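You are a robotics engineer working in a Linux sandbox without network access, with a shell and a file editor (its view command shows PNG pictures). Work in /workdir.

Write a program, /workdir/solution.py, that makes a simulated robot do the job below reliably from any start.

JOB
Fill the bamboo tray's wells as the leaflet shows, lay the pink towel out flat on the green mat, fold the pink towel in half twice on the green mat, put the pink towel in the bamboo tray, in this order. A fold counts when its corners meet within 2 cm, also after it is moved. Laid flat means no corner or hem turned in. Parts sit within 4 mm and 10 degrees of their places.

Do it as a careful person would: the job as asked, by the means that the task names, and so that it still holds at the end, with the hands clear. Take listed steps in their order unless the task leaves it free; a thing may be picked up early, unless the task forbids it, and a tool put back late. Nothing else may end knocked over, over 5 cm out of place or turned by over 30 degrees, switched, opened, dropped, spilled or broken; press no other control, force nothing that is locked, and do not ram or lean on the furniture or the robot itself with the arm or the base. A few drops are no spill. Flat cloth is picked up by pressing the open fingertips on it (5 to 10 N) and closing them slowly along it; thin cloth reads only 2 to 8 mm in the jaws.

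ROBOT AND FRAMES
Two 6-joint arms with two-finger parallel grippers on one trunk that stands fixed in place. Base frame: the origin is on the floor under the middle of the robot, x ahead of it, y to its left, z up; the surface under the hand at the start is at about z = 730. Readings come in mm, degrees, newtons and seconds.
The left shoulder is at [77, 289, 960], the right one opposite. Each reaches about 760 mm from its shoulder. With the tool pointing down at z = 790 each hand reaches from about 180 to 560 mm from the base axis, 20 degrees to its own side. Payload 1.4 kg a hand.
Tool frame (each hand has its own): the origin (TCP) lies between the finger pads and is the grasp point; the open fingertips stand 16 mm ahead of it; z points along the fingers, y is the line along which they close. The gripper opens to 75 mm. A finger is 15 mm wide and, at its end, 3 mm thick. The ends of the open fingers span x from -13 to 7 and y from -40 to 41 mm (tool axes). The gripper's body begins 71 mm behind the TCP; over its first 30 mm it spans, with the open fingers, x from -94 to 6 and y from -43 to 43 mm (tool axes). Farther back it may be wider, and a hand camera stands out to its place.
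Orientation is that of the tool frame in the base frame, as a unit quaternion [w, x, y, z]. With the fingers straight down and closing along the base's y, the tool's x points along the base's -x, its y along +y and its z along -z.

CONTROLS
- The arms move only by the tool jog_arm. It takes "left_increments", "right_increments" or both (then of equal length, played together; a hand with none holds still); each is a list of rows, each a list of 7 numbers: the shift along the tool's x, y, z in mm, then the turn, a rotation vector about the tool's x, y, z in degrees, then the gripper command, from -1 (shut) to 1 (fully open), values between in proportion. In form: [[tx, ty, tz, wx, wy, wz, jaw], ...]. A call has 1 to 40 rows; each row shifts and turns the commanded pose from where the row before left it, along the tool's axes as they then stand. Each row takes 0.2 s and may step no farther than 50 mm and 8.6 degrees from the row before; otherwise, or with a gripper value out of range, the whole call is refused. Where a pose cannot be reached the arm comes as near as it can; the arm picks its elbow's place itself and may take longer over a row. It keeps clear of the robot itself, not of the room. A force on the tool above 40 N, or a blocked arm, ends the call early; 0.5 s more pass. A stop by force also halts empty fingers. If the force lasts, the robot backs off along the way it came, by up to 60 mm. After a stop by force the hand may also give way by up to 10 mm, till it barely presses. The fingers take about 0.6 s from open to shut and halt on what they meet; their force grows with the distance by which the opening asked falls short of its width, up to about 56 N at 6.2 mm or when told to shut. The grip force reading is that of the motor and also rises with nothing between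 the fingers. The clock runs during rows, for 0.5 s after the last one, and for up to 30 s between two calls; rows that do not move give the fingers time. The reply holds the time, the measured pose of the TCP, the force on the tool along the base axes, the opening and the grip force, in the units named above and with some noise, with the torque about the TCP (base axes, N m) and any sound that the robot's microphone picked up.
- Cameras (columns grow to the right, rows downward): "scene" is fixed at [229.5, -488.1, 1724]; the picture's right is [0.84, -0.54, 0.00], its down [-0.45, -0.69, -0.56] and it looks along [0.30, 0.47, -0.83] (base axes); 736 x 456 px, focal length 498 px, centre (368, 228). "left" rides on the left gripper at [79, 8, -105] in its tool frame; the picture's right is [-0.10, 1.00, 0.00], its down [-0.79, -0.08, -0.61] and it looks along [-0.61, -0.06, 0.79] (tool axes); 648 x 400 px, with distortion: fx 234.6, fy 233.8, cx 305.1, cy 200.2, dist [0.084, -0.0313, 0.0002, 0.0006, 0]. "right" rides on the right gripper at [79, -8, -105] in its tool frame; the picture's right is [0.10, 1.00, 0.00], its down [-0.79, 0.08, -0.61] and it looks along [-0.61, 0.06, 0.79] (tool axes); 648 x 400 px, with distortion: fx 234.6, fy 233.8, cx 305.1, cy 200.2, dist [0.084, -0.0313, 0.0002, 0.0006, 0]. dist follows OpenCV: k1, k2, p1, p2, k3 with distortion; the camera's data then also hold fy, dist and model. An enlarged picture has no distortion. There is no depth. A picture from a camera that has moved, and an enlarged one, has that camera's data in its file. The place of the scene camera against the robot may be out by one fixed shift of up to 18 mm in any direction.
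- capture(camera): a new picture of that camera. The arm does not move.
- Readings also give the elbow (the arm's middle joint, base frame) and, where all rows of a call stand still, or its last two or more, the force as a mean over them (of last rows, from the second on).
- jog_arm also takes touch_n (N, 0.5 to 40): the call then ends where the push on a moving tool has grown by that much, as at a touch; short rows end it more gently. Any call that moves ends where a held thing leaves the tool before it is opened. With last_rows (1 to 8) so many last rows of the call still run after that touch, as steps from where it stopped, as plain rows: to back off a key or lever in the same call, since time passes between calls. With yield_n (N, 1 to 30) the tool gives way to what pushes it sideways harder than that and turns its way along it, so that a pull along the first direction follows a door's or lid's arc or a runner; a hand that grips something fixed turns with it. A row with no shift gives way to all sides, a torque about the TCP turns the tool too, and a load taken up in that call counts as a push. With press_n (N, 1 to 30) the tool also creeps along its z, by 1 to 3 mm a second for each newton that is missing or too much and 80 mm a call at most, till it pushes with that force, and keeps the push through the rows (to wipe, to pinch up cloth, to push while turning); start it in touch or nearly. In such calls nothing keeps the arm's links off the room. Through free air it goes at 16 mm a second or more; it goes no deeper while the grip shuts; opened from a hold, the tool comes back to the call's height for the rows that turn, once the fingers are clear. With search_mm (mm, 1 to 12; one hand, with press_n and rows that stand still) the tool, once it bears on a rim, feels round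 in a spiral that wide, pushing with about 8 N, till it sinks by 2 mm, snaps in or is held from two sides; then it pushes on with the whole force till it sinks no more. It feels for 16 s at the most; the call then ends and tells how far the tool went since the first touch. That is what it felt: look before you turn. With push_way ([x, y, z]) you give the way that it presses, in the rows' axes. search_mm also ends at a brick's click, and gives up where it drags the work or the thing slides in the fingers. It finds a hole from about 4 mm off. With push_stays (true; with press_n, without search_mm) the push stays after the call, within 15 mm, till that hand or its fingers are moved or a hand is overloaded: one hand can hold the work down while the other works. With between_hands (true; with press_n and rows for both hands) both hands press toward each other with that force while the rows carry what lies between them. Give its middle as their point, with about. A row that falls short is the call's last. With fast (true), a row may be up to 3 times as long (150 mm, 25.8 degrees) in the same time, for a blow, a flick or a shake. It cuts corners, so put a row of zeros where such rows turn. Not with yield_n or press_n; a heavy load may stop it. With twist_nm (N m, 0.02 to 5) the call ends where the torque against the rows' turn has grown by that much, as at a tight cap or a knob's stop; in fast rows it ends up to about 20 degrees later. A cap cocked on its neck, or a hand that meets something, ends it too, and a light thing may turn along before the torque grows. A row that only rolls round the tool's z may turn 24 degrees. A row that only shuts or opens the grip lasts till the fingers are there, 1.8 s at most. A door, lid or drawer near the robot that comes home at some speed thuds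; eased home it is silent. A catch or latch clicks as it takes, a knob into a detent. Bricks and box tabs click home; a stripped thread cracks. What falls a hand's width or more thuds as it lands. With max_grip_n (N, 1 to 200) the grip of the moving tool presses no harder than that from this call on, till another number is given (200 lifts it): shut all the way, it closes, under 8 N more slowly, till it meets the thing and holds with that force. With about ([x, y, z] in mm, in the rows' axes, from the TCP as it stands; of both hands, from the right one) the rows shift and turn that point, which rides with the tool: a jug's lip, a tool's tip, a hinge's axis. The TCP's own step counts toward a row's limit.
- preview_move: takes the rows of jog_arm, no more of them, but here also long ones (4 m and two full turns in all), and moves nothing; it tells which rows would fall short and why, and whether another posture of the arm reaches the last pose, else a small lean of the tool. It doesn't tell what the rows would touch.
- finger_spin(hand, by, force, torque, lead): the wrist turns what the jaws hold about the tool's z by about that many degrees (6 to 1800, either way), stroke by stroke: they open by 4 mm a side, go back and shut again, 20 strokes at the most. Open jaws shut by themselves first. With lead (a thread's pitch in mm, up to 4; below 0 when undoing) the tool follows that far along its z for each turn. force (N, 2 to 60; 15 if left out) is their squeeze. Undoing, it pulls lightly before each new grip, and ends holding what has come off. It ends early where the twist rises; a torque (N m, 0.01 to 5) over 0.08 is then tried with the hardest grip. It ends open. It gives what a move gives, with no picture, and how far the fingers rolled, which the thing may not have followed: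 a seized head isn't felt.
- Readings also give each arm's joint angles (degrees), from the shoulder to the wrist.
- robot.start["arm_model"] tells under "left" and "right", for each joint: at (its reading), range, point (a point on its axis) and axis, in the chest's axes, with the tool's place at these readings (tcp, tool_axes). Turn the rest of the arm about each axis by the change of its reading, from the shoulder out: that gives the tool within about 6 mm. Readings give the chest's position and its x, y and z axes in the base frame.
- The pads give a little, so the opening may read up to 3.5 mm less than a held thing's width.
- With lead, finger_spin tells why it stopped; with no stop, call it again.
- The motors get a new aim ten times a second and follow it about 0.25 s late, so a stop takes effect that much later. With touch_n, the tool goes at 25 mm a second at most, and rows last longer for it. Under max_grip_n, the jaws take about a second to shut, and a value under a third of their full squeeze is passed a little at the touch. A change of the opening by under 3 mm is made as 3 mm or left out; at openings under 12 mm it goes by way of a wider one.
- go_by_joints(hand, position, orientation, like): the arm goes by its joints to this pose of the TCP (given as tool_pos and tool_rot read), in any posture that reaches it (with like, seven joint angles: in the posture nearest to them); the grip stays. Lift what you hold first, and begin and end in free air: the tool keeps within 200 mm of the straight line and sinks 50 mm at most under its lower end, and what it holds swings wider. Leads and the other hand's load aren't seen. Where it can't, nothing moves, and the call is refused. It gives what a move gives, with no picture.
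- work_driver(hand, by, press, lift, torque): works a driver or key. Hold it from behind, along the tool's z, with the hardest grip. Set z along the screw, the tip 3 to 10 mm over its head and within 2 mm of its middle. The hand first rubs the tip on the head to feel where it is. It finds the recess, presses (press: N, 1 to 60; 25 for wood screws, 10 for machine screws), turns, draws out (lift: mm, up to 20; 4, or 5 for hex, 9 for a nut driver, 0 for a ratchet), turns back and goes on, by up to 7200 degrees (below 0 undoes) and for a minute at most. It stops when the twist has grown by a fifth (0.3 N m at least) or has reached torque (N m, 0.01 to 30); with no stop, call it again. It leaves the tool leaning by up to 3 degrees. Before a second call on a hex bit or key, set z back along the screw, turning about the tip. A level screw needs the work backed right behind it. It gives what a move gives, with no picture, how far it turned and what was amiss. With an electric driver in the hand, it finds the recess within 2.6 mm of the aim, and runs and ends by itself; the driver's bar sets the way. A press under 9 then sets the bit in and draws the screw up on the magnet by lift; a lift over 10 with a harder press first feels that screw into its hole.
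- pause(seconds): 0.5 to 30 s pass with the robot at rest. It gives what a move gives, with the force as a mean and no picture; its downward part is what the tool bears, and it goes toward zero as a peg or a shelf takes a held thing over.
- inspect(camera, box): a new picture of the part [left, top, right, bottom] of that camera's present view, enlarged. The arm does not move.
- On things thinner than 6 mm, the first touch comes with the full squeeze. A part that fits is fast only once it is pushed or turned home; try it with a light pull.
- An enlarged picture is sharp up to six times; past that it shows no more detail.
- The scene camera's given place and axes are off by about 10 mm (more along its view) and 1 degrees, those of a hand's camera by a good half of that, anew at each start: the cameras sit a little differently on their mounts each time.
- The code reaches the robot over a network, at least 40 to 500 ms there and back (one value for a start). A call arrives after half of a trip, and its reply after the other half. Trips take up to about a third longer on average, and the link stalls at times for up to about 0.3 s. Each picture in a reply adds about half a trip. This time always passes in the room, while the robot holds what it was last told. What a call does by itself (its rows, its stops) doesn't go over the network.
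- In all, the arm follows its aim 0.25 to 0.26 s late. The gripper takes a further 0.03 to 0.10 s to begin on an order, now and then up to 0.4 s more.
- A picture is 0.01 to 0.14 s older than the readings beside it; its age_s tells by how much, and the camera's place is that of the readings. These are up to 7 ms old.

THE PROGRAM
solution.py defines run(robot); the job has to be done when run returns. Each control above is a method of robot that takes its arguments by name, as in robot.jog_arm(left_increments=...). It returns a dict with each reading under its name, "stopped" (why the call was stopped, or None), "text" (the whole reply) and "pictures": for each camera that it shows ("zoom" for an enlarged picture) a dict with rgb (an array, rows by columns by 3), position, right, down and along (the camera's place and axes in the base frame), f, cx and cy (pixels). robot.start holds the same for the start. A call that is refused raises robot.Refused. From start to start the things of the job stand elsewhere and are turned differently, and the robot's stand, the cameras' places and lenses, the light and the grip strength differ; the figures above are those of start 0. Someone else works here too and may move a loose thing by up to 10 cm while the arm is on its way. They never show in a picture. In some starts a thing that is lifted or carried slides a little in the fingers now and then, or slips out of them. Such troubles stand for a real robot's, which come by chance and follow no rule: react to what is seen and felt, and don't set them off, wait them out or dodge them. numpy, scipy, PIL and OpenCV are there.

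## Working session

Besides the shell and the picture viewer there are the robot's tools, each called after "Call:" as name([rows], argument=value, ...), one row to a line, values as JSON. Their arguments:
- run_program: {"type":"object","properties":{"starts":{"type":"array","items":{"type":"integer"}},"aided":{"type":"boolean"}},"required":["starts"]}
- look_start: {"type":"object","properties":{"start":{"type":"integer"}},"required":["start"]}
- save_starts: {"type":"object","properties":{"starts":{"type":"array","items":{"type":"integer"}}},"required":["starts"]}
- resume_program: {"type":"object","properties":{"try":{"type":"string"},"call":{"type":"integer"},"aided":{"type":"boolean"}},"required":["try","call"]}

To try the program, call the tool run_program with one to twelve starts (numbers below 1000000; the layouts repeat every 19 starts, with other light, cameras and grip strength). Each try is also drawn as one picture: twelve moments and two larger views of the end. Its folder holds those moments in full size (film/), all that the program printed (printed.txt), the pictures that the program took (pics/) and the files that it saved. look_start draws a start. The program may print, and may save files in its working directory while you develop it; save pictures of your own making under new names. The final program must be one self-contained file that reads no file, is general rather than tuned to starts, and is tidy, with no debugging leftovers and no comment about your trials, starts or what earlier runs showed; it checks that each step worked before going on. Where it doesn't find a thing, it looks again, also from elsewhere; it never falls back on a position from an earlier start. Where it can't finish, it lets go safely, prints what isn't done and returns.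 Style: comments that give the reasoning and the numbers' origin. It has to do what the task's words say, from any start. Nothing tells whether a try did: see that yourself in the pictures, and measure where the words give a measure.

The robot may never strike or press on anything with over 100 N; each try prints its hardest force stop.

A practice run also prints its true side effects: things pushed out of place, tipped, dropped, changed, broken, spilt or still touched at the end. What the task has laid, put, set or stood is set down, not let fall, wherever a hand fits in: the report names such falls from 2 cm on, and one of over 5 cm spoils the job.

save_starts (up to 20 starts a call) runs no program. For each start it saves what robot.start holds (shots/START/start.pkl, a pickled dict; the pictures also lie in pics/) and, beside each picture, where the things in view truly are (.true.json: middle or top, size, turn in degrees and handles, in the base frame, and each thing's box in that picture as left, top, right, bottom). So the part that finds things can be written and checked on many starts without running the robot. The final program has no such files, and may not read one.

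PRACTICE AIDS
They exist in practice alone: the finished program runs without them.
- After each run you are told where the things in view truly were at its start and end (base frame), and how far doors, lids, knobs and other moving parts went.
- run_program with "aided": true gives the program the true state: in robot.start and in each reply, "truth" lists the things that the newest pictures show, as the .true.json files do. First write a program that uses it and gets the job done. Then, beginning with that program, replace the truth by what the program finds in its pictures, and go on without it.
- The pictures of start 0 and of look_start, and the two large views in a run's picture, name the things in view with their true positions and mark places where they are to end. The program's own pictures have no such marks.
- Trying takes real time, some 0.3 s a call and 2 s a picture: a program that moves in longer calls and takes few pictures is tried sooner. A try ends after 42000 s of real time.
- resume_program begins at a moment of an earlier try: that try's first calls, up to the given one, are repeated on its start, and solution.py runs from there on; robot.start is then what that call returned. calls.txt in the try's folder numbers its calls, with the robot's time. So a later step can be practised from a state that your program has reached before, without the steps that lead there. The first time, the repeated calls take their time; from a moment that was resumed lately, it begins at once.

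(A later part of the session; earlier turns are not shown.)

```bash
        return min(joint_room(self.joints_for(hand, place, axes)), min(gaps) / 5)

    def _rows(self, hand, joint_rows, openings):
        """jog_arm rows that lead the joints through these angles. Each joint is commanded ahead
        by its lag, to the side that it moves to."""
        before = self.joints[hand]
        lead = np.clip(self.aim[hand] - before, -1.8 * LAG, 1.8 * LAG)
        place, axes = forward(hand, before + lead)
        rows = []
        for q, opening in zip(joint_rows, openings):
            step = q - before
            settle = np.where(step * lead > 0, 3.0, 0.25)  # degrees of travel to take up the lag
            lead = lead + (LAG * np.sign(step) - lead) * (1 - np.exp(-abs(step) / settle))
            new_place, new_axes = forward(hand, q + lead)
            rows.append([*((new_place - place) @ axes), *turn_vector(axes.T @ new_axes),
                         2 * opening / FULL_OPENING - 1])
            before, place, axes = q, new_place, new_axes
        self.aim[hand], self.jaw[hand] = before + lead, openings[-1]
        return [[round(float(number), 4) for number in row] for row in rows]

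    def play(self, joint_rows, openings=None, rest=0, **options):
        """Runs rows of joint angles for one hand or both, then `rest` still rows. `openings`
        gives a hand's opening in mm, as one number or one for each row. True if nothing stopped it."""
        rows = {}
        for hand, qs in joint_rows.items():
            opening = np.broadcast_to((openings or {}).get(hand, self.jaw[hand]), len(qs))
            rows[hand] = self._rows(hand, [*qs] + [qs[-1]] * rest,
                                    [*opening] + [opening[-1]] * rest)
        for first in range(0, len(qs) + rest, ROWS_A_CALL):
            self._read(self.robot.jog_arm(**{hand + "_increments": some[first:first + ROWS_A_CALL]
                                             for hand, some in rows.items()}, **options))
            if self.reply["stopped"]:
                for hand in rows:
                    self.aim[hand] = self.joints[hand]
                return False
        return True

    def move(self, paths, speed=150.0, openings=None, rest=0, **options):
        """Leads one hand or both in straight lines through lists of poses, equally many for each.
        `speed` is in mm a second; turning by a degree takes as long as going 5 mm."""
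        keys = {hand: [self.pose(hand), *poses] for hand, poses in paths.items()}
        legs = np.max([[max(length(b[0] - a[0]), 5 * length(turn_vector(a[1].T @ b[1])), 1e-3)
                        for a, b in zip(poses, poses[1:])] for poses in keys.values()], 0)
        steady = legs.sum() / (speed * ROW_SECONDS)
        count = math.ceil(steady + min(2.2, 2 * steady))
        phases = np.interp(eased(count) * legs.sum(), np.r_[0, np.cumsum(legs)],
                           range(len(legs) + 1))
        joint_rows = {hand: [] for hand in keys}
        for hand, poses in keys.items():
            for phase in phases:
                leg = min(int(phase), len(legs) - 1)
                (a, a_axes), (b, b_axes), part = poses[leg], poses[leg + 1], phase - leg
                q = self.joints_for(hand, a + part * (b - a),
                                    a_axes @ turn(part * turn_vector(a_axes.T @ b_axes)))
                if joint_room(q) < min(-3, joint_room(self.joints[hand]) - 1):
                    note("out of reach", hand, a + part * (b - a), q)  # DEV
                    raise Trouble(f"the way is out of the {hand} arm's reach")
                joint_rows[hand].append(q)
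        return self.play(joint_rows, openings, rest, **options)

    def travel(self, goals, openings=None, rest=1):
        """Takes empty hands to poses by their joints, which always stays within reach, lifted
        where the arc between would dip below the lower of its ends."""
        goal = {hand: self.joints_for(hand, *pose) for hand, pose in goals.items()}
        count = 3
        while True:
            joint_rows, longest = {}, 0
            for hand, q in goal.items():
                start = self.joints[hand]
                floor = min(forward(hand, start)[0][2], forward(hand, q)[0][2], 900)
                poses, joint_rows[hand] = [forward(hand, start)], []
                for part in eased(count):
                    row = start + part * (q - start)
                    place, axes = forward(hand, row)
                    if place[2] < floor - 1:
                        row = inverse(hand, at_height(place, floor), axes)
                    joint_rows[hand].append(row)
                    poses.append(forward(hand, row))
                longest = max([longest] + [max(length(b[0] - a[0]) / 44,
                                               length(turn_vector(a[1].T @ b[1])) / 6.8)
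                                           for a, b in zip(poses, poses[1:])])
            if longest <= 1:  # rows stay short of jog_arm's limits, with the lead added
                break
            count += 1
        if not self.play(joint_rows, openings, rest):
            raise Trouble("an arm was stopped on its way: " + self.reply["stopped"])

    def settle(self, goals, within=1.0, tries=4):
        """Corrects until the readings put the fingertips within so many mm of their goals."""
        for _ in range(tries):
            off = {hand: pose for hand, pose in goals.items()
                   if length(self.pose(hand)[0] - pose[0]) > within}
            if not off:
                return
            self.move(off, speed=60)

    def shift(self, offsets, speed=100.0, **options):
        """Moves hands by offsets, without turning them."""
        return self.move({hand: [(self.pose(hand)[0] + offset, self.pose(hand)[1])]
                          for hand, offset in offsets.items()}, speed, **options)

    def grip(self, openings, **options):
        """Only opens or shuts: each hand goes through its openings (mm), one a row."""
        openings = {hand: np.atleast_1d(some) for hand, some in openings.items()}
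        return self.play({hand: [self.joints[hand]] * len(some) for hand, some in openings.items()},
                         openings, **options)

    def snap(self, hand, box=None):
        """A picture from a hand's camera; with `box`, that part of it enlarged."""
        if box is None:
            data = self.robot.capture(camera=hand)["pictures"][hand]
        else:
            data = self.robot.inspect(camera=hand, box=[int(b) for b in box])["pictures"]["zoom"]
        return self.calibration.take(data, hand)

    def look(self, hand):
        """A whole picture, placed by the edges it shows."""
        picture = self.snap(hand)
        picture.fitted = self.calibration.observe(picture)
        keep("look", picture)  # DEV
        return picture

    def close_up(self, picture, points, margin):
        """An enlarged picture of the points, from where the whole `picture` was just taken."""
        pixels = picture.project(np.asarray(points))
        low = np.clip(pixels.min(0) - margin, 0, picture.size - 40)
        high = np.clip(pixels.max(0) + margin, low + 40, picture.size)
        close = self.snap(picture.hand, [*low, *high])
        keep("close", close)  # DEV
        return close


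# ---------------------------------------------------------------------------------------------
# The first look round
# ---------------------------------------------------------------------------------------------

SIDE = {"left": 1, "right": -1}
TIPS_BOX = (195, 110, 415, 246)  # holds both open fingertips wherever the camera sits on its mount
# Views for the left hand, mirrored for the right: place, heading, pitch and roll. They are high
# above the table, on its near half, and differ in every joint so that the offsets show.
SURVEY_VIEWS = (((260, 210, 1000), 0, 8, 0), ((330, 330, 990), -50, 10, 12),
                ((300, 170, 960), 35, 5, -12), ((370, 260, 930), -10, 12, 0))
SPARE_VIEWS = (((300, 480, 1000), -20, 12, 0), ((380, 180, 1020), 60, 15, 0))


def mirrored(hand, place, heading, pitch, roll):
    s = SIDE[hand]
    return vec(*place) * (1, s, 1), attitude(s * heading, pitch, s * roll)


def rest_pose(hand):
    """Above the near edge of the table on the hand's own side, out of the other's way."""
    return mirrored(hand, (250, 400, 980), 10, 5, 0)


def fit_tray(rig, pictures):
    """Finds the tray anew in the pictures and fits it to them. The end with the wells is the one
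    at which more of their rims fit."""
    calibration = rig.calibration
    pose = find_tray(pictures)
    if pose is None:
        return False
    before, fits = (calibration.state, calibration.cov), []
    for yaw in (pose[2], pose[2] - 180):
        calibration.state, calibration.cov = before[0].copy(), before[1].copy()
        calibration.forget(calibration.TRAY, (15, 15, 4), (pose[0], pose[1], yaw))
        fitted = sum(calibration.observe(picture) for picture in pictures)
        fits.append((fitted[2], calibration.state, calibration.cov))
    fits.sort(key=lambda fit: -fit[0])
    note("tray", pose, [fit[0] for fit in fits])  # DEV
    found = fits[0][0] > 30 + 1.5 * fits[1][0]
    calibration.state, calibration.cov = fits[0][1:] if found else before
    for picture in pictures:
        calibration.pose(picture)
    return found


def survey(rig):
    """Calibrates both hands and finds the mat, the tray and the leaflet. Gives the pictures."""
    calibration = rig.calibration
    pictures, tip_views, uncalibrated = [], {hand: [] for hand in HANDS}, set(HANDS)
    for number, view in enumerate(SURVEY_VIEWS + SPARE_VIEWS, 1):
        rig.travel({hand: mirrored(hand, *view) for hand in HANDS},
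                   {hand: FULL_OPENING for hand in HANDS}, rest=2)
        for hand in HANDS:
            pictures.append(rig.snap(hand))
            if hand in uncalibrated:
                tip_views[hand].append(rig.snap(hand, TIPS_BOX))
        if number < len(SURVEY_VIEWS):
            continue
        for hand in sorted(uncalibrated):
            tips = find_fingertips(tip_views[hand])
            if tips is not None and calibration.fit_fingertips(tip_views[hand][-1], tips):
                uncalibrated.remove(hand)
        for picture in pictures:
            calibration.pose(picture)
        mat = find_mat(pictures)
        note("mat", mat, uncalibrated)  # DEV
        if uncalibrated or mat is None:
            continue
        calibration.forget(calibration.MAT, (15, 15, 2), mat)
        if fit_tray(rig, pictures):
            rig.leaflet = find_leaflet(pictures)
            for picture in pictures: keep("survey", picture)  # DEV
            return pictures
    raise Trouble("the fingertips, the mat or the tray could not be made out")
E
cat > devhead.py <<'E'
import pickle as _pk, time as _time, os as _os, traceback as _tb, copy as _copy
import numpy as _np
_np.set_printoptions(suppress=True, linewidth=200, precision=1)
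_LOG=open('log.txt','w'); _KEPT=[]; _STATES={}; _D={'n':0,'t':0,'truth':None,'rig':None,'t0':_time.time()}
def note(*a):
    _LOG.write(f"#{_D['n']} {_D['t']:.0f}s "+' '.join(str(round(x,1)) if isinstance(x,float) else str(x) for x in a)+'\n'); _LOG.flush()
def keep(tag,picture,**extra):
    d={k:v for k,v in picture.__dict__.items() if k!='rgb'}
    d.update(extra); d.update(tag=tag,n=_D['n'],truth=_D['truth'],rgb=picture.rgb.round().astype('uint8'))
    import cv2
    d['rgb']=cv2.imencode('.png',d['rgb'])[1]
    if _D['rig'] is not None: d['state']=_D['rig'].calibration.state.copy()
    _KEPT.append(d)
def truth(name,key='centre'):
    for t in _D['truth'] or []:
        if t['name']==name and key in t: return _np.array(t[key])
class Proxy:
    def __init__(s,robot): s._r=robot; s.start=robot.start; s.Refused=robot.Refused; _D['truth']=robot.start.get('truth')
    def __getattr__(s,name):
        f=getattr(s._r,name)
        def call(**k):
            if _D['rig'] is not None:
                _STATES[_D['n']]=_copy.deepcopy({a:b for a,b in _D['rig'].__dict__.items() if a not in('robot','reply','calibration')}|{'cal':_D['rig'].calibration.__dict__})
            _D['n']+=1; r=f(**k); _D['t']=r.get('t',_D['t'])
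            if r.get('truth'):
                old={(t['name'],'centre' in t):t for t in _D['truth'] or []}; old.update({(t['name'],'centre' in t):t for t in r['truth']}); _D['truth']=list(old.values())
            if name not in('capture','inspect'):
                extra=[l[:170] for l in r['text'].split('\n') if not l.startswith(('left_','right_','chest','t:','right joints','left joints'))]
                hs=[h for h in('left','right') if h+'_increments' in k]
                note('  jog',len(k.get(hs[0]+'_increments')) if hs else name,{a:b for a,b in k.items() if 'incr' not in a} or '',*[f"{h[0]} {r[h+'_tool_pos']} F{r[h+'_ft_force']} w{r[h+'_width']} g{r[h+'_gripper_force']}" for h in hs],extra or '')
            return r
        return call
def scene(rig,tag='scene',P=None,rad=300):
    if P is None: d=rig.robot.capture(camera='scene')['pictures']['scene']; rig.scene0={k:v for k,v in d.items() if k!='rgb'}
    else:
        c=rig.scene0; dd=_np.array(P,float)-c['position']; z=dd@c['along']; u=c['cx']+c['f']*(dd@c['right'])/z; v=c['cy']+c['f']*(dd@c['down'])/z; r=c['f']*rad/z
        u=min(max(u,20),716); v=min(max(v,20),436)
        d=rig.robot.inspect(camera='scene',box=[int(x) for x in(max(0,u-r),max(0,v-r*.62),min(736,u+r),min(456,v+r*.62))])['pictures']['zoom']
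    keep(tag,Picture(d))
def make_rig(robot,resume=None):
    robot=Proxy(robot)
    if resume is None:
        rig=Rig(robot); rig.scene0={k:v for k,v in robot.start['pictures']['scene'].items() if k!='rgb'}
    else:
        st=_pk.load(open(f'/workdir/runs/{resume[0]}/states.pkl','rb'))[resume[1]]
        rig=Rig.__new__(Rig); rig.calibration=Calibration.__new__(Calibration); rig.calibration.__dict__.update(st.pop('cal')); rig.__dict__.update(st); rig.robot=robot; _D['n']=resume[1]
        rig._read(robot.start)
    _D['rig']=rig; return rig
def finish():
    if _D['rig'] is not None: _STATES[_D['n']]=_copy.deepcopy({a:b for a,b in _D['rig'].__dict__.items() if a not in('robot','reply','calibration')}|{'cal':_D['rig'].calibration.__dict__})
    note('real time',_time.time()-_D['t0']); _pk.dump(_KEPT,open('kept.pkl','wb')); _pk.dump(_STATES,open('states.pkl','wb'))
E
cat > build.py <<'E'
import sys,glob,re
mode=sys.argv[1] if len(sys.argv)>1 else 'dev'
parts=sorted(glob.glob('p[1-8]_*.py'))
body=''.join(open(p).read() for p in parts)
if mode=='final':
    src=open('p0_doc.py').read()+body+open('p9_run.py').read()
    src=''.join(l for l in src.splitlines(True) if not l.rstrip().endswith('# DEV'))
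else:
    src=open('devhead.py').read()+body+open('p9_run.py' if mode=='dev' else mode).read()
    src+='''
_run=run
def run(robot):
    try: _run(robot)
    except Exception: note(_tb.format_exc()); raise
    finally: finish()
'''
open('solution.py','w').write(src); compile(src,'solution.py','exec')
open('lib.py','w').write('def note(*a):\n    if VERBOSE[0]: print(*a)\nVERBOSE=[0]\ndef keep(*a,**k): pass\n'+body)
E
cat > exp.py <<'E'
def run(robot):
    rig=make_rig(robot)
    survey(rig); c=rig.calibration
    note('RESULT mat',c.mat,truth('green mat','top'),'tray',c.tray,truth('bamboo tray'),truth('bamboo tray','yaw'),'leaflet',rig.leaflet,truth('leaflet'),truth('leaflet','yaw'))
    note('state',c.state[:12],c.state[18:30])
    rig.travel({'left':rest_pose('left')})
    for k in range(3):
        g=(to_base(c.tray,[(-40,20,870),(60,100,860),(0,-60,850)][k]),attitude((0,30,-20)[k]))
        rig.travel({'right':g}); e=[rig.pose('right')[0]-g[0]]
        for i in range(3): rig.move({'right':[g]},60); e.append(rig.pose('right')[0]-g[0])
        for i in range(3):
            g=(g[0]-8*Z,g[1]); rig.move({'right':[g]},60); e.append(rig.pose('right')[0]-g[0])
        note('RESULT settle',*e)
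        a=rig.pose('right')[0]; rig.look('right'); note('RESULT look moved',rig.pose('right')[0]-a, c.tray)
E
python3 build.py exp.py; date
```

```text
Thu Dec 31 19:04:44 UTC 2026
```

Call:
run_program(starts=[1,8,22,24,28,6], aided=true)

```text
start 1: the program ran to its end; ended at 50 s after 45 calls; force stops 0; side effects: none; picture: runs/007_start1/film.png
truly, at the start (base frame, mm): base coat bottle middle [385.0, -205.0, 772.0], turned -90.0 degrees; colour coat bottle middle [320.0, -155.0, 772.0], turned -90.0 degrees; gloss coat bottle middle [255.0, -105.0, 772.0], turned -90.0 degrees; nail oil bottle middle [390.0, -105.0, 772.0], turned -90.0 degrees; sanding block middle [250.0, -203.0, 772.0], turned -90.0 degrees; pink towel middle [406.0, 389.0, 754.0], its own corners [[463.0, 477.0, 733.0], [353.0, 400.0, 733.0], [303.0, 321.0, 733.0], [552.0, 417.0, 733.0]], 27% lying open; green mat top [460.0, 165.0, 730.0], turned 90.0 degrees; bamboo tray top [323.0, -155.0, 735.0], turned -90.0 degrees; bamboo tray middle [350.0, -155.0, 743.0], turned -90.0 degrees; swatch stick middle [424.0, -368.0, 748.0], turned 89.0 degrees; swatch stick middle [458.0, -368.0, 748.0], turned 90.0 degrees; leaflet middle [697.0, 117.0, 863.0], turned -89.0 degrees; swatch stick middle [491.0, -368.0, 748.0], turned 91.0 degrees
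truly, at the end (base frame, mm): base coat bottle middle [385.0, -205.0, 772.0], turned -90.0 degrees; colour coat bottle middle [320.0, -155.0, 772.0], turned -90.0 degrees; gloss coat bottle middle [255.0, -105.0, 772.0], turned -90.0 degrees; nail oil bottle middle [390.0, -105.0, 772.0], turned -90.0 degrees; sanding block middle [250.0, -203.0, 772.0], turned -90.0 degrees; pink towel middle [406.0, 389.0, 754.0], its own corners [[463.0, 477.0, 733.0], [353.0, 400.0, 733.0], [303.0, 321.0, 733.0], [552.0, 417.0, 733.0]], 27% lying open; green mat top [460.0, 165.0, 730.0], turned 90.0 degrees; bamboo tray top [323.0, -155.0, 735.0], turned -90.0 degrees; bamboo tray middle [350.0, -155.0, 743.0], turned -90.0 degrees; swatch stick middle [424.0, -368.0, 748.0], turned 89.0 degrees; swatch stick middle [458.0, -368.0, 748.0], turned 90.0 degrees; swatch stick middle [491.0, -368.0, 748.0], turned 91.0 degrees; stick rest middle [510.0, -370.0, 737.0], turned -90.0 degrees; swatch stick middle [529.0, -368.0, 748.0], turned 89.0 degrees; swatch stick middle [563.0, -368.0, 748.0], turned 90.0 degrees; swatch stick middle [596.0, -368.0, 748.0], turned 91.0 degrees

start 8: the program crashed; ended at 31 s after 22 calls; force stops 0; side effects: none; picture: runs/007_start8/film.png
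truly, at the start (base frame, mm): base coat bottle middle [435.0, -128.0, 772.0], turned 161.0 degrees; colour coat bottle middle [504.0, -83.0, 772.0], turned 161.0 degrees; gloss coat bottle middle [572.0, -37.0, 772.0], turned 161.0 degrees; nail oil bottle middle [528.0, -165.0, 772.0], turned 161.0 degrees; sanding block middle [481.0, -1.0, 772.0], turned 161.0 degrees; pink towel middle [535.0, 327.0, 752.0], its own corners [[610.0, 407.0, 733.0], [486.0, 353.0, 734.0], [418.0, 314.0, 733.0], [691.0, 312.0, 734.0]], 29% lying open; green mat top [560.0, 115.0, 730.0], turned 90.0 degrees; bamboo tray top [503.0, -86.0, 735.0], turned 161.0 degrees; swatch stick middle [524.0, -418.0, 748.0], turned 89.0 degrees; swatch stick middle [558.0, -418.0, 748.0], turned 90.0 degrees; swatch stick middle [591.0, -418.0, 748.0], turned 91.0 degrees; stick rest middle [610.0, -420.0, 737.0], turned -90.0 degrees; swatch stick middle [629.0, -418.0, 748.0], turned 89.0 degrees; bamboo tray middle [494.0, -111.0, 743.0], turned 161.0 degrees; fan stand middle [575.0, -635.0, 762.0], turned -90.0 degrees; swatch stick middle [663.0, -418.0, 748.0], turned 90.0 degrees
truly, at the end (base frame, mm): base coat bottle middle [435.0, -128.0, 772.0], turned 161.0 degrees; colour coat bottle middle [504.0, -83.0, 772.0], turned 161.0 degrees; gloss coat bottle middle [572.0, -37.0, 772.0], turned 161.0 degrees; nail oil bottle middle [528.0, -165.0, 772.0], turned 161.0 degrees; sanding block middle [481.0, -1.0, 772.0], turned 161.0 degrees; pink towel middle [535.0, 327.0, 752.0], its own corners [[610.0, 407.0, 733.0], [486.0, 353.0, 734.0], [418.0, 314.0, 733.0], [691.0, 312.0, 734.0]], 29% lying open; green mat top [560.0, 115.0, 730.0], turned 90.0 degrees; bamboo tray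 top [503.0, -86.0, 735.0], turned 161.0 degrees; bamboo tray middle [494.0, -111.0, 743.0], turned 161.0 degrees; swatch stick middle [524.0, -418.0, 748.0], turned 89.0 degrees; swatch stick middle [558.0, -418.0, 748.0], turned 90.0 degrees; swatch stick middle [591.0, -418.0, 748.0], turned 91.0 degrees; swatch stick middle [629.0, -418.0, 748.0], turned 89.0 degrees; stick rest middle [610.0, -420.0, 737.0], turned -90.0 degrees; swatch stick middle [663.0, -418.0, 748.0], turned 90.0 degrees; swatch stick middle [696.0, -418.0, 748.0], turned 91.0 degrees
Traceback (most recent call last):
  File "solution.py", line 911, in run
    try: _run(robot)
         ~~~~^^^^^^^
  File "solution.py", line 903, in run
    for i in range(3): rig.move({'right':[g]},60); e.append(rig.pose('right')[0]-g[0])
                       ~~~~~~~~^^^^^^^^^^^^^^^^^^
  File "solution.py", line 744, in move
    raise Trouble(f"the way is out of the {hand} arm's reach")
<run_path>.Trouble: the way is out of the right arm's reach

start 22: the program crashed; ended at 33 s after 30 calls; force stops 0; side effects: none; picture: runs/007_start22/film.png
truly, at the start (base frame, mm): base coat bottle middle [485.0, -405.0, 772.0], turned -90.0 degrees; colour coat bottle middle [420.0, -355.0, 772.0], turned -90.0 degrees; gloss coat bottle middle [355.0, -305.0, 772.0], turned -90.0 degrees; nail oil bottle middle [490.0, -305.0, 772.0], turned -90.0 degrees; sanding block middle [350.0, -403.0, 772.0], turned -90.0 degrees; pink towel middle [564.0, 188.0, 754.0], its own corners [[634.0, 271.0, 733.0], [517.0, 205.0, 734.0], [454.0, 159.0, 733.0], [714.0, 190.0, 733.0]], 27% lying open; green mat top [560.0, -35.0, 730.0], turned 90.0 degrees; bamboo tray top [423.0, -355.0, 735.0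], turned -90.0 degrees; swatch stick middle [524.0, -568.0, 748.0], turned 89.0 degrees; bamboo tray middle [450.0, -355.0, 743.0], turned -90.0 degrees; swatch stick middle [558.0, -568.0, 748.0], turned 90.0 degrees; swatch stick middle [591.0, -568.0, 748.0], turned 91.0 degrees
truly, at the end (base frame, mm): base coat bottle middle [485.0, -405.0, 772.0], turned -90.0 degrees; colour coat bottle middle [420.0, -355.0, 772.0], turned -90.0 degrees; gloss coat bottle middle [355.0, -305.0, 772.0], turned -90.0 degrees; nail oil bottle middle [490.0, -305.0, 772.0], turned -90.0 degrees; sanding block middle [350.0, -403.0, 772.0], turned -90.0 degrees; pink towel middle [564.0, 188.0, 754.0], its own corners [[634.0, 271.0, 733.0], [517.0, 205.0, 734.0], [454.0, 159.0, 733.0], [714.0, 190.0, 733.0]], 27% lying open; green mat top [560.0, -35.0, 730.0], turned 90.0 degrees; bamboo tray top [423.0, -355.0, 735.0], turned -90.0 degrees; bamboo tray middle [450.0, -355.0, 743.0], turned -90.0 degrees; swatch stick middle [524.0, -568.0, 748.0], turned 89.0 degrees; swatch stick middle [558.0, -568.0, 748.0], turned 90.0 degrees; swatch stick middle [591.0, -568.0, 748.0], turned 91.0 degrees; swatch stick middle [629.0, -568.0, 748.0], turned 89.0 degrees; stick rest middle [610.0, -570.0, 737.0], turned -90.0 degrees; swatch stick middle [663.0, -568.0, 748.0], turned 90.0 degrees; swatch stick middle [696.0, -568.0, 748.0], turned 91.0 degrees
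Traceback (most recent call last):
  File "solution.py", line 911, in run
    try: _run(robot)
         ~~~~^^^^^^^
  File "solution.py", line 903, in run
    for i in range(3): rig.move({'right':[g]},60); e.append(rig.pose('right')[0]-g[0])
                       ~~~~~~~~^^^^^^^^^^^^^^^^^^
  File "solution.py", line 744, in move
    raise Trouble(f"the way is out of the {hand} arm's reach")
<run_path>.Trouble: the way is out of the right arm's reach

start 24: the program crashed; ended at 31 s after 22 calls; force stops 0; side effects: none; picture: runs/007_start24/film.png
truly, at the start (base frame, mm): base coat bottle middle [461.0, -335.0, 772.0], turned -175.0 degrees; colour coat bottle middle [506.0, -266.0, 772.0], turned -175.0 degrees; gloss coat bottle middle [550.0, -197.0, 772.0], turned -175.0 degrees; nail oil bottle middle [561.0, -332.0, 772.0], turned -175.0 degrees; sanding block middle [452.0, -200.0, 772.0], turned -175.0 degrees; pink towel middle [548.0, 156.0, 753.0], its own corners [[587.0, 258.0, 733.0], [492.0, 160.0, 733.0], [445.0, 90.0, 733.0], [692.0, 205.0, 734.0]], 28% lying open; green mat top [560.0, -35.0, 730.0], turned 90.0 degrees; bamboo tray top [506.0, -270.0, 735.0], turned -175.0 degrees; swatch stick middle [524.0, -568.0, 748.0], turned 89.0 degrees; bamboo tray middle [508.0, -296.0, 743.0], turned -175.0 degrees; swatch stick middle [558.0, -568.0, 748.0], turned 90.0 degrees
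truly, at the end (base frame, mm): base coat bottle middle [461.0, -335.0, 772.0], turned -175.0 degrees; colour coat bottle middle [506.0, -266.0, 772.0], turned -175.0 degrees; gloss coat bottle middle [550.0, -197.0, 772.0], turned -175.0 degrees; nail oil bottle middle [561.0, -332.0, 772.0], turned -175.0 degrees; sanding block middle [452.0, -200.0, 772.0], turned -175.0 degrees; pink towel middle [548.0, 156.0, 753.0], its own corners [[587.0, 258.0, 733.0], [492.0, 160.0, 733.0], [445.0, 90.0, 733.0], [692.0, 205.0, 734.0]], 28% lying open; green mat top [560.0, -35.0, 730.0], turned 90.0 degrees; bamboo tray top [506.0, -270.0, 735.0], turned -175.0 degrees; bamboo tray middle [508.0, -296.0, 743.0], turned -175.0 degrees; swatch stick middle [524.0, -568.0, 748.0], turned 89.0 degrees; swatch stick middle [558.0, -568.0, 748.0], turned 90.0 degrees; swatch stick middle [591.0, -568.0, 748.0], turned 91.0 degrees; swatch stick middle [629.0, -568.0, 748.0], turned 89.0 degrees; stick rest middle [610.0, -570.0, 737.0], turned -90.0 degrees; swatch stick middle [663.0, -568.0, 748.0], turned 90.0 degrees; swatch stick middle [696.0, -568.0, 748.0], turned 91.0 degrees
Traceback (most recent call last):
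  File "solution.py", line 911, in run
    try: _run(robot)
         ~~~~^^^^^^^
  File "solution.py", line 903, in run
    for i in range(3): rig.move({'right':[g]},60); e.append(rig.pose('right')[0]-g[0])
                       ~~~~~~~~^^^^^^^^^^^^^^^^^^
  File "solution.py", line 744, in move
    raise Trouble(f"the way is out of the {hand} arm's reach")
<run_path>.Trouble: the way is out of the right arm's reach

start 28: the program ran to its end; ended at 43 s after 45 calls; force stops 0; side effects: none; picture: runs/007_start28/film.png
truly, at the start (base frame, mm): base coat bottle middle [435.0, -355.0, 772.0], turned -90.0 degrees; colour coat bottle middle [370.0, -305.0, 772.0], turned -90.0 degrees; gloss coat bottle middle [305.0, -255.0, 772.0], turned -90.0 degrees; nail oil bottle middle [440.0, -255.0, 772.0], turned -90.0 degrees; sanding block middle [300.0, -353.0, 772.0], turned -90.0 degrees; pink towel middle [430.0, 200.0, 755.0], its own corners [[479.0, 296.0, 733.0], [383.0, 202.0, 733.0], [327.0, 128.0, 733.0], [563.0, 257.0, 733.0]], 27% lying open; green mat top [510.0, 15.0, 730.0], turned 90.0 degrees; bamboo tray top [373.0, -305.0, 735.0], turned -90.0 degrees; swatch stick middle [474.0, -518.0, 748.0], turned 89.0 degrees; swatch stick middle [508.0, -518.0, 748.0], turned 90.0 degrees; bamboo tray middle [400.0, -305.0, 743.0], turned -90.0 degrees; swatch stick middle [541.0, -518.0, 748.0], turned 91.0 degrees; stick rest middle [560.0, -520.0, 737.0], turned -90.0 degrees; swatch stick middle [579.0, -518.0, 748.0], turned 89.0 degrees; swatch stick middle [613.0, -518.0, 748.0], turned 90.0 degrees
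truly, at the end (base frame, mm): base coat bottle middle [435.0, -355.0, 772.0], turned -90.0 degrees; colour coat bottle middle [370.0, -305.0, 772.0], turned -90.0 degrees; gloss coat bottle middle [305.0, -255.0, 772.0], turned -90.0 degrees; nail oil bottle middle [440.0, -255.0, 772.0], turned -90.0 degrees; sanding block middle [300.0, -353.0, 772.0], turned -90.0 degrees; pink towel middle [430.0, 200.0, 755.0], its own corners [[479.0, 296.0, 733.0], [383.0, 202.0, 733.0], [327.0, 128.0, 733.0], [563.0, 257.0, 733.0]], 27% lying open; green mat top [510.0, 15.0, 730.0], turned 90.0 degrees; bamboo tray top [373.0, -305.0, 735.0], turned -90.0 degrees; bamboo tray middle [400.0, -305.0, 743.0], turned -90.0 degrees; swatch stick middle [474.0, -518.0, 748.0], turned 89.0 degrees; swatch stick middle [508.0, -518.0, 748.0], turned 90.0 degrees; swatch stick middle [541.0, -518.0, 748.0], turned 91.0 degrees; swatch stick middle [579.0, -518.0, 748.0], turned 89.0 degrees; stick rest middle [560.0, -520.0, 737.0], turned -90.0 degrees; swatch stick middle [613.0, -518.0, 748.0], turned 90.0 degrees; swatch stick middle [646.0, -518.0, 748.0], turned 91.0 degrees

start 6: the program crashed; ended at 32 s after 30 calls; force stops 0; side effects: none; picture: runs/007_start6/film.png
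truly, at the start (base frame, mm): base coat bottle middle [535.0, -405.0, 772.0], turned -90.0 degrees; colour coat bottle middle [470.0, -355.0, 772.0], turned -90.0 degrees; gloss coat bottle middle [405.0, -305.0, 772.0], turned -90.0 degrees; nail oil bottle middle [540.0, -305.0, 772.0], turned -90.0 degrees; sanding block middle [400.0, -403.0, 772.0], turned -90.0 degrees; pink towel middle [584.0, 148.0, 753.0], its own corners [[656.0, 228.0, 733.0], [540.0, 166.0, 733.0], [472.0, 119.0, 733.0], [735.0, 155.0, 733.0]], 28% lying open; green mat top [610.0, -35.0, 730.0], turned 90.0 degrees; bamboo tray top [473.0, -355.0, 735.0], turned -90.0 degrees; bamboo tray middle [500.0, -355.0, 743.0], turned -90.0 degrees; swatch stick middle [574.0, -568.0, 748.0], turned 89.0 degrees; swatch stick middle [608.0, -568.0, 748.0], turned 90.0 degrees
truly, at the end (base frame, mm): base coat bottle middle [535.0, -405.0, 772.0], turned -90.0 degrees; colour coat bottle middle [470.0, -355.0, 772.0], turned -90.0 degrees; gloss coat bottle middle [405.0, -305.0, 772.0], turned -90.0 degrees; nail oil bottle middle [540.0, -305.0, 772.0], turned -90.0 degrees; sanding block middle [400.0, -403.0, 772.0], turned -90.0 degrees; pink towel middle [584.0, 148.0, 753.0], its own corners [[656.0, 228.0, 733.0], [540.0, 166.0, 733.0], [472.0, 119.0, 733.0], [735.0, 155.0, 733.0]], 28% lying open; green mat top [610.0, -35.0, 730.0], turned 90.0 degrees; bamboo tray top [473.0, -355.0, 735.0], turned -90.0 degrees; bamboo tray middle [500.0, -355.0, 743.0], turned -90.0 degrees; swatch stick middle [574.0, -568.0, 748.0], turned 89.0 degrees; swatch stick middle [608.0, -568.0, 748.0], turned 90.0 degrees; swatch stick middle [641.0, -568.0, 748.0], turned 91.0 degrees; swatch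 stick middle [679.0, -568.0, 748.0], turned 89.0 degrees; stick rest middle [660.0, -570.0, 737.0], turned -90.0 degrees; swatch stick middle [713.0, -568.0, 748.0], turned 90.0 degrees; swatch stick middle [746.0, -568.0, 748.0], turned 91.0 degrees
Traceback (most recent call last):
  File "solution.py", line 911, in run
    try: _run(robot)
         ~~~~^^^^^^^
  File "solution.py", line 903, in run
    for i in range(3): rig.move({'right':[g]},60); e.append(rig.pose('right')[0]-g[0])
                       ~~~~~~~~^^^^^^^^^^^^^^^^^^
  File "solution.py", line 744, in move
    raise Trouble(f"the way is out of the {hand} arm's reach")
<run_path>.Trouble: the way is out of the right arm's reach
```

```bash
cd /workdir; for d in runs/007*; do echo $d; grep 'RESULT\|state\|real\|Error\|Trouble\| tray \[' $d/log.txt | cut -c1-260; done; grep observe runs/007_start8/log.txt | head -20
```

```text
runs/007_start1
#20 16s tray [ 365. -155.   90.] [np.int64(567), np.int64(18)]
#20 16s RESULT mat [452.  163.3   0. ] [460. 165. 730.] tray [ 342.2 -156.6  -89.9] [ 350. -155.  743.] -90.0 leaflet [595. 110.   2.] [697. 117. 863.] -89.0
#20 16s state [ 0.7 -0.4  0.4  1.7  1.8 -1.  -2.6 -3.7  1.5  0.   0.3  0.2] [ -0.7  -0.5   0.5   1.8  -1.3   0.3   3.5  -2.6 -14.    0.1  -0.1  -0.1]
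#28 31s RESULT settle [-0.8 -1.   0.2] [ 1.3  0.6 -0.4] [-0.6  0.3 -0.6] [-0.4 -0.7 -0.4] [ 0.1  0.2 -0.9] [0.4 0.2 0. ] [-0.3 -0.1 -0.6]
#29 31s RESULT look moved [ 0.6 -1.4 -0.7] [ 342.5 -156.7  -89.9]
#36 40s RESULT settle [-1.5 -1.8  0.1] [ 1.5 -0.1  0.2] [-0.5  0.5 -1.6] [ 0.9  0.  -0.2] [-0.2  0.7 -0.5] [-1.8 -0.5 -1.9] [-0.6 -0.2 -1.1]
#37 40s RESULT look moved [0.5 1.  0.1] [ 342.6 -156.5  -89.9]
#44 50s RESULT settle [-0.1  0.7 -0.6] [-1.1 -0.5 -0.3] [ 0.1 -0.3  0.2] [-1.2 -0.  -1.1] [ 0.2 -0.7 -0.8] [-0.2  0.5 -0.6] [-1.3 -0.5 -1. ]
#45 50s RESULT look moved [-0.5 -0.8  0.1] [ 342.4 -156.4  -89.9]
#45 50s real time 53.9
runs/007_start22
#20 16s tray [ 455. -355.   90.] [np.int64(387), np.int64(10)]
#20 16s RESULT mat [559.  -34.8   0.5] [560. -35. 730.] tray [ 452.6 -355.9  -89.5] [ 450. -355.  743.] -90.0 leaflet [705. -70.   0.] None None
#20 16s state [-0.1 -0.5  0.2  0.9 -0.1 -3.2 -5.3 -3.3 -9.4 -0.2  0.4  0.3] [-0.4  0.6 -0.8  0.9 -0.5 -0.2 -1.2  1.  -7.4 -0.4 -0.6 -0.1]
#28 30s RESULT settle [-1.1 -0.6  0.5] [ 0.2 -0.   0. ] [ 0.3 -0.3 -1.6] [0.1 0.1 0.1] [ 0.9 -0.4  0.6] [ 0.3  0.4 -0. ] [ 0.6  0.1 -2. ]
#29 30s RESULT look moved [0.  0.9 1.6] [ 449.7 -356.1  -89.8]
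    raise Trouble(f"the way is out of the {hand} arm's reach")
<run_path>.Trouble: the way is out of the right arm's reach
#30 32s real time 38.5
runs/007_start24
#20 22s tray [ 500. -295.    0.] [np.int64(455), np.int64(50)]
#20 22s RESULT mat [561.8 -36.3  -0.3] [560. -35. 730.] tray [ 508.4 -297.5 -175.7] [ 508. -296.  743.] -175.0 leaflet [680. -75.  -6.] None None
#20 22s state [-0.8 -0.5  0.1 -1.  -0.4  5.2 -1.2  1.2 -2.9  0.1 -0.   0. ] [ 1.3 -0.2 -0.  -0.   1.8 -2.6  0.4 -1.6 -0.3 -0.2  0.1 -0.3]
    raise Trouble(f"the way is out of the {hand} arm's reach")
<run_path>.Trouble: the way is out of the right arm's reach
#22 31s real time 34.9
runs/007_start28
#20 15s tray [ 405. -305.   84.] [np.int64(210), np.int64(0)]
#20 15s RESULT mat [470.8 128.1 -22.4] [510.  15. 730.] tray [ 398.3 -312.   -93.6] [ 400. -305.  743.] -90.0 leaflet [ 645. -135.   -4.] [ 716. -114.  863.] -92.0
#20 15s state [-0.2 -1.  -0.3  2.6 -0.1 -3.   0.7  3.2 12.1 -0.3  0.2  0.1] [ 0.2  1.3  0.4  0.2  1.6 -2.5  7.7 -1.1 -9.8  0.2 -0.1  0.1]
#28 27s RESULT settle [-0.7 -0.  -0.1] [ 0.1  0.1 -0.8] [ 0.5 -0.1 -0.6] [-1.2  0.5 -0.9] [ 0.1 -0.2 -0. ] [0.7 0.4 0. ] [-0.1 -0.1 -0.7]
#29 27s RESULT look moved [0. 0. 0.] [ 398.3 -312.   -93.6]
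#36 35s RESULT settle [-1.5 -0.5 -0.1] [ 2.1 -1.2 -0.1] [-1.4 -0.2 -3.2] [ 0.1  0.4 -0.2] [ 0.  -0.4 -1.4] [-0.5 -0.  -0.3] [-1.5 -0.1 -1.7]
#37 35s RESULT look moved [0. 0. 0.] [ 398.3 -312.   -93.6]
#44 43s RESULT settle [ 0.4  1.2 -1.4] [-0.9  0.6  0.8] [0.4 0.3 0.6] [ 0.3 -0.4 -1.2] [-1.   0.6 -0.2] [-0.7 -0.2 -0.6] [ 0.1  0.4 -0.5]
#45 43s RESULT look moved [0. 0. 0.] [ 398.3 -312.   -93.6]
#45 43s real time 49.8
runs/007_start6
#20 16s tray [ 495. -355.   90.] [np.int64(311), np.int64(12)]
#20 16s RESULT mat [611.7 -31.8   0.7] [610. -35. 730.] tray [ 505.8 -353.1  -89.3] [ 500. -355.  743.] -90.0 leaflet [760. -85.  18.] None None
#20 16s state [ 0.4 -0.2  0.2  0.5  0.3 -1.  -3.4  0.9 -0.2  0.2 -0.  -0.1] [ 0.2  0.2 -0.6 -0.3 -0.   0.2  0.3 -4.7 -8.8 -0.3  0.  -0.2]
#28 29s RESULT settle [-2.  -0.5  0.9] [ 0.1 -0.4  0.4] [ 1.   0.5 -1. ] [ 1.1 -0.5 -1.7] [ 0.2 -0.4 -2.1] [-0.6  0.1  0.3] [-0.7 -0.8  1. ]
#29 29s RESULT look moved [ 0.4  2.6 -0.8] [ 504.9 -352.1  -89.4]
    raise Trouble(f"the way is out of the {hand} arm's reach")
<run_path>.Trouble: the way is out of the right arm's reach
#30 32s real time 38.7
runs/007_start8
#20 21s tray [ 485. -110.  165.] [np.int64(538), np.int64(28)]
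#20 21s RESULT mat [559.1 118.6   0.4] [560. 115. 730.] tray [ 495.2 -107.9  161.6] [ 494. -111.  743.] 161.0 leaflet [690.  80.   0.] None None
#20 21s state [ 0.6 -1.4  1.  -0.4  0.6  1.9  5.9 -2.9  7.5 -0.6  0.4  0.1] [-1.6 -0.5 -0.2  0.3 -3.3  3.3 -0.7 -4.1  3.8 -0.5 -0.   0.3]
    raise Trouble(f"the way is out of the {hand} arm's reach")
<run_path>.Trouble: the way is out of the right arm's reach
#22 31s real time 36.7
#20 21s observe left [158 107  95] 387 9.2
#20 21s observe right [183  45  95] 397 9.0
#20 21s observe left [143  47   2] 216 4.7
#20 21s observe right [181  62  99] 395 3.2
#20 21s observe left [127  57   0] 210 1.0
#20 21s observe right [88 95 94] 318 4.1
#20 21s observe left [64 62 54] 203 2.8
#20 21s observe right [92 48 99] 318 6.5
#20 21s observe left [159 104  12] 325 9.8
#20 21s observe right [181  43   0] 304 8.5
#20 21s observe left [143  57   7] 240 6.8
#20 21s observe right [181   5   8] 318 4.5
#20 21s observe left [127  54   6] 219 2.5
#20 21s observe right [79 84  1] 232 5.6
#20 21s observe left [65 48  2] 155 0.8
#20 21s observe right [87 43 17] 252 11.8
```

```bash
cd /workdir; ls; wc -l p*.py devhead.py build.py
```

```text
build.py
dev.py
devhead.py
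exp.py
fit0.py
lib.py
montage.py
p1_base.py
p2_see.py
p3_move.py
pics
poses.pkl
poses13.pkl
runs
shots
show.py
solution.py
start0
stats.py
t1.py
t2.py
t3.py
t4.py
t5.py
t6.py
t7.py
v
xlib.py
  134 p1_base.py
  436 p2_see.py
  272 p3_move.py
   51 devhead.py
   18 build.py
  911 total
```

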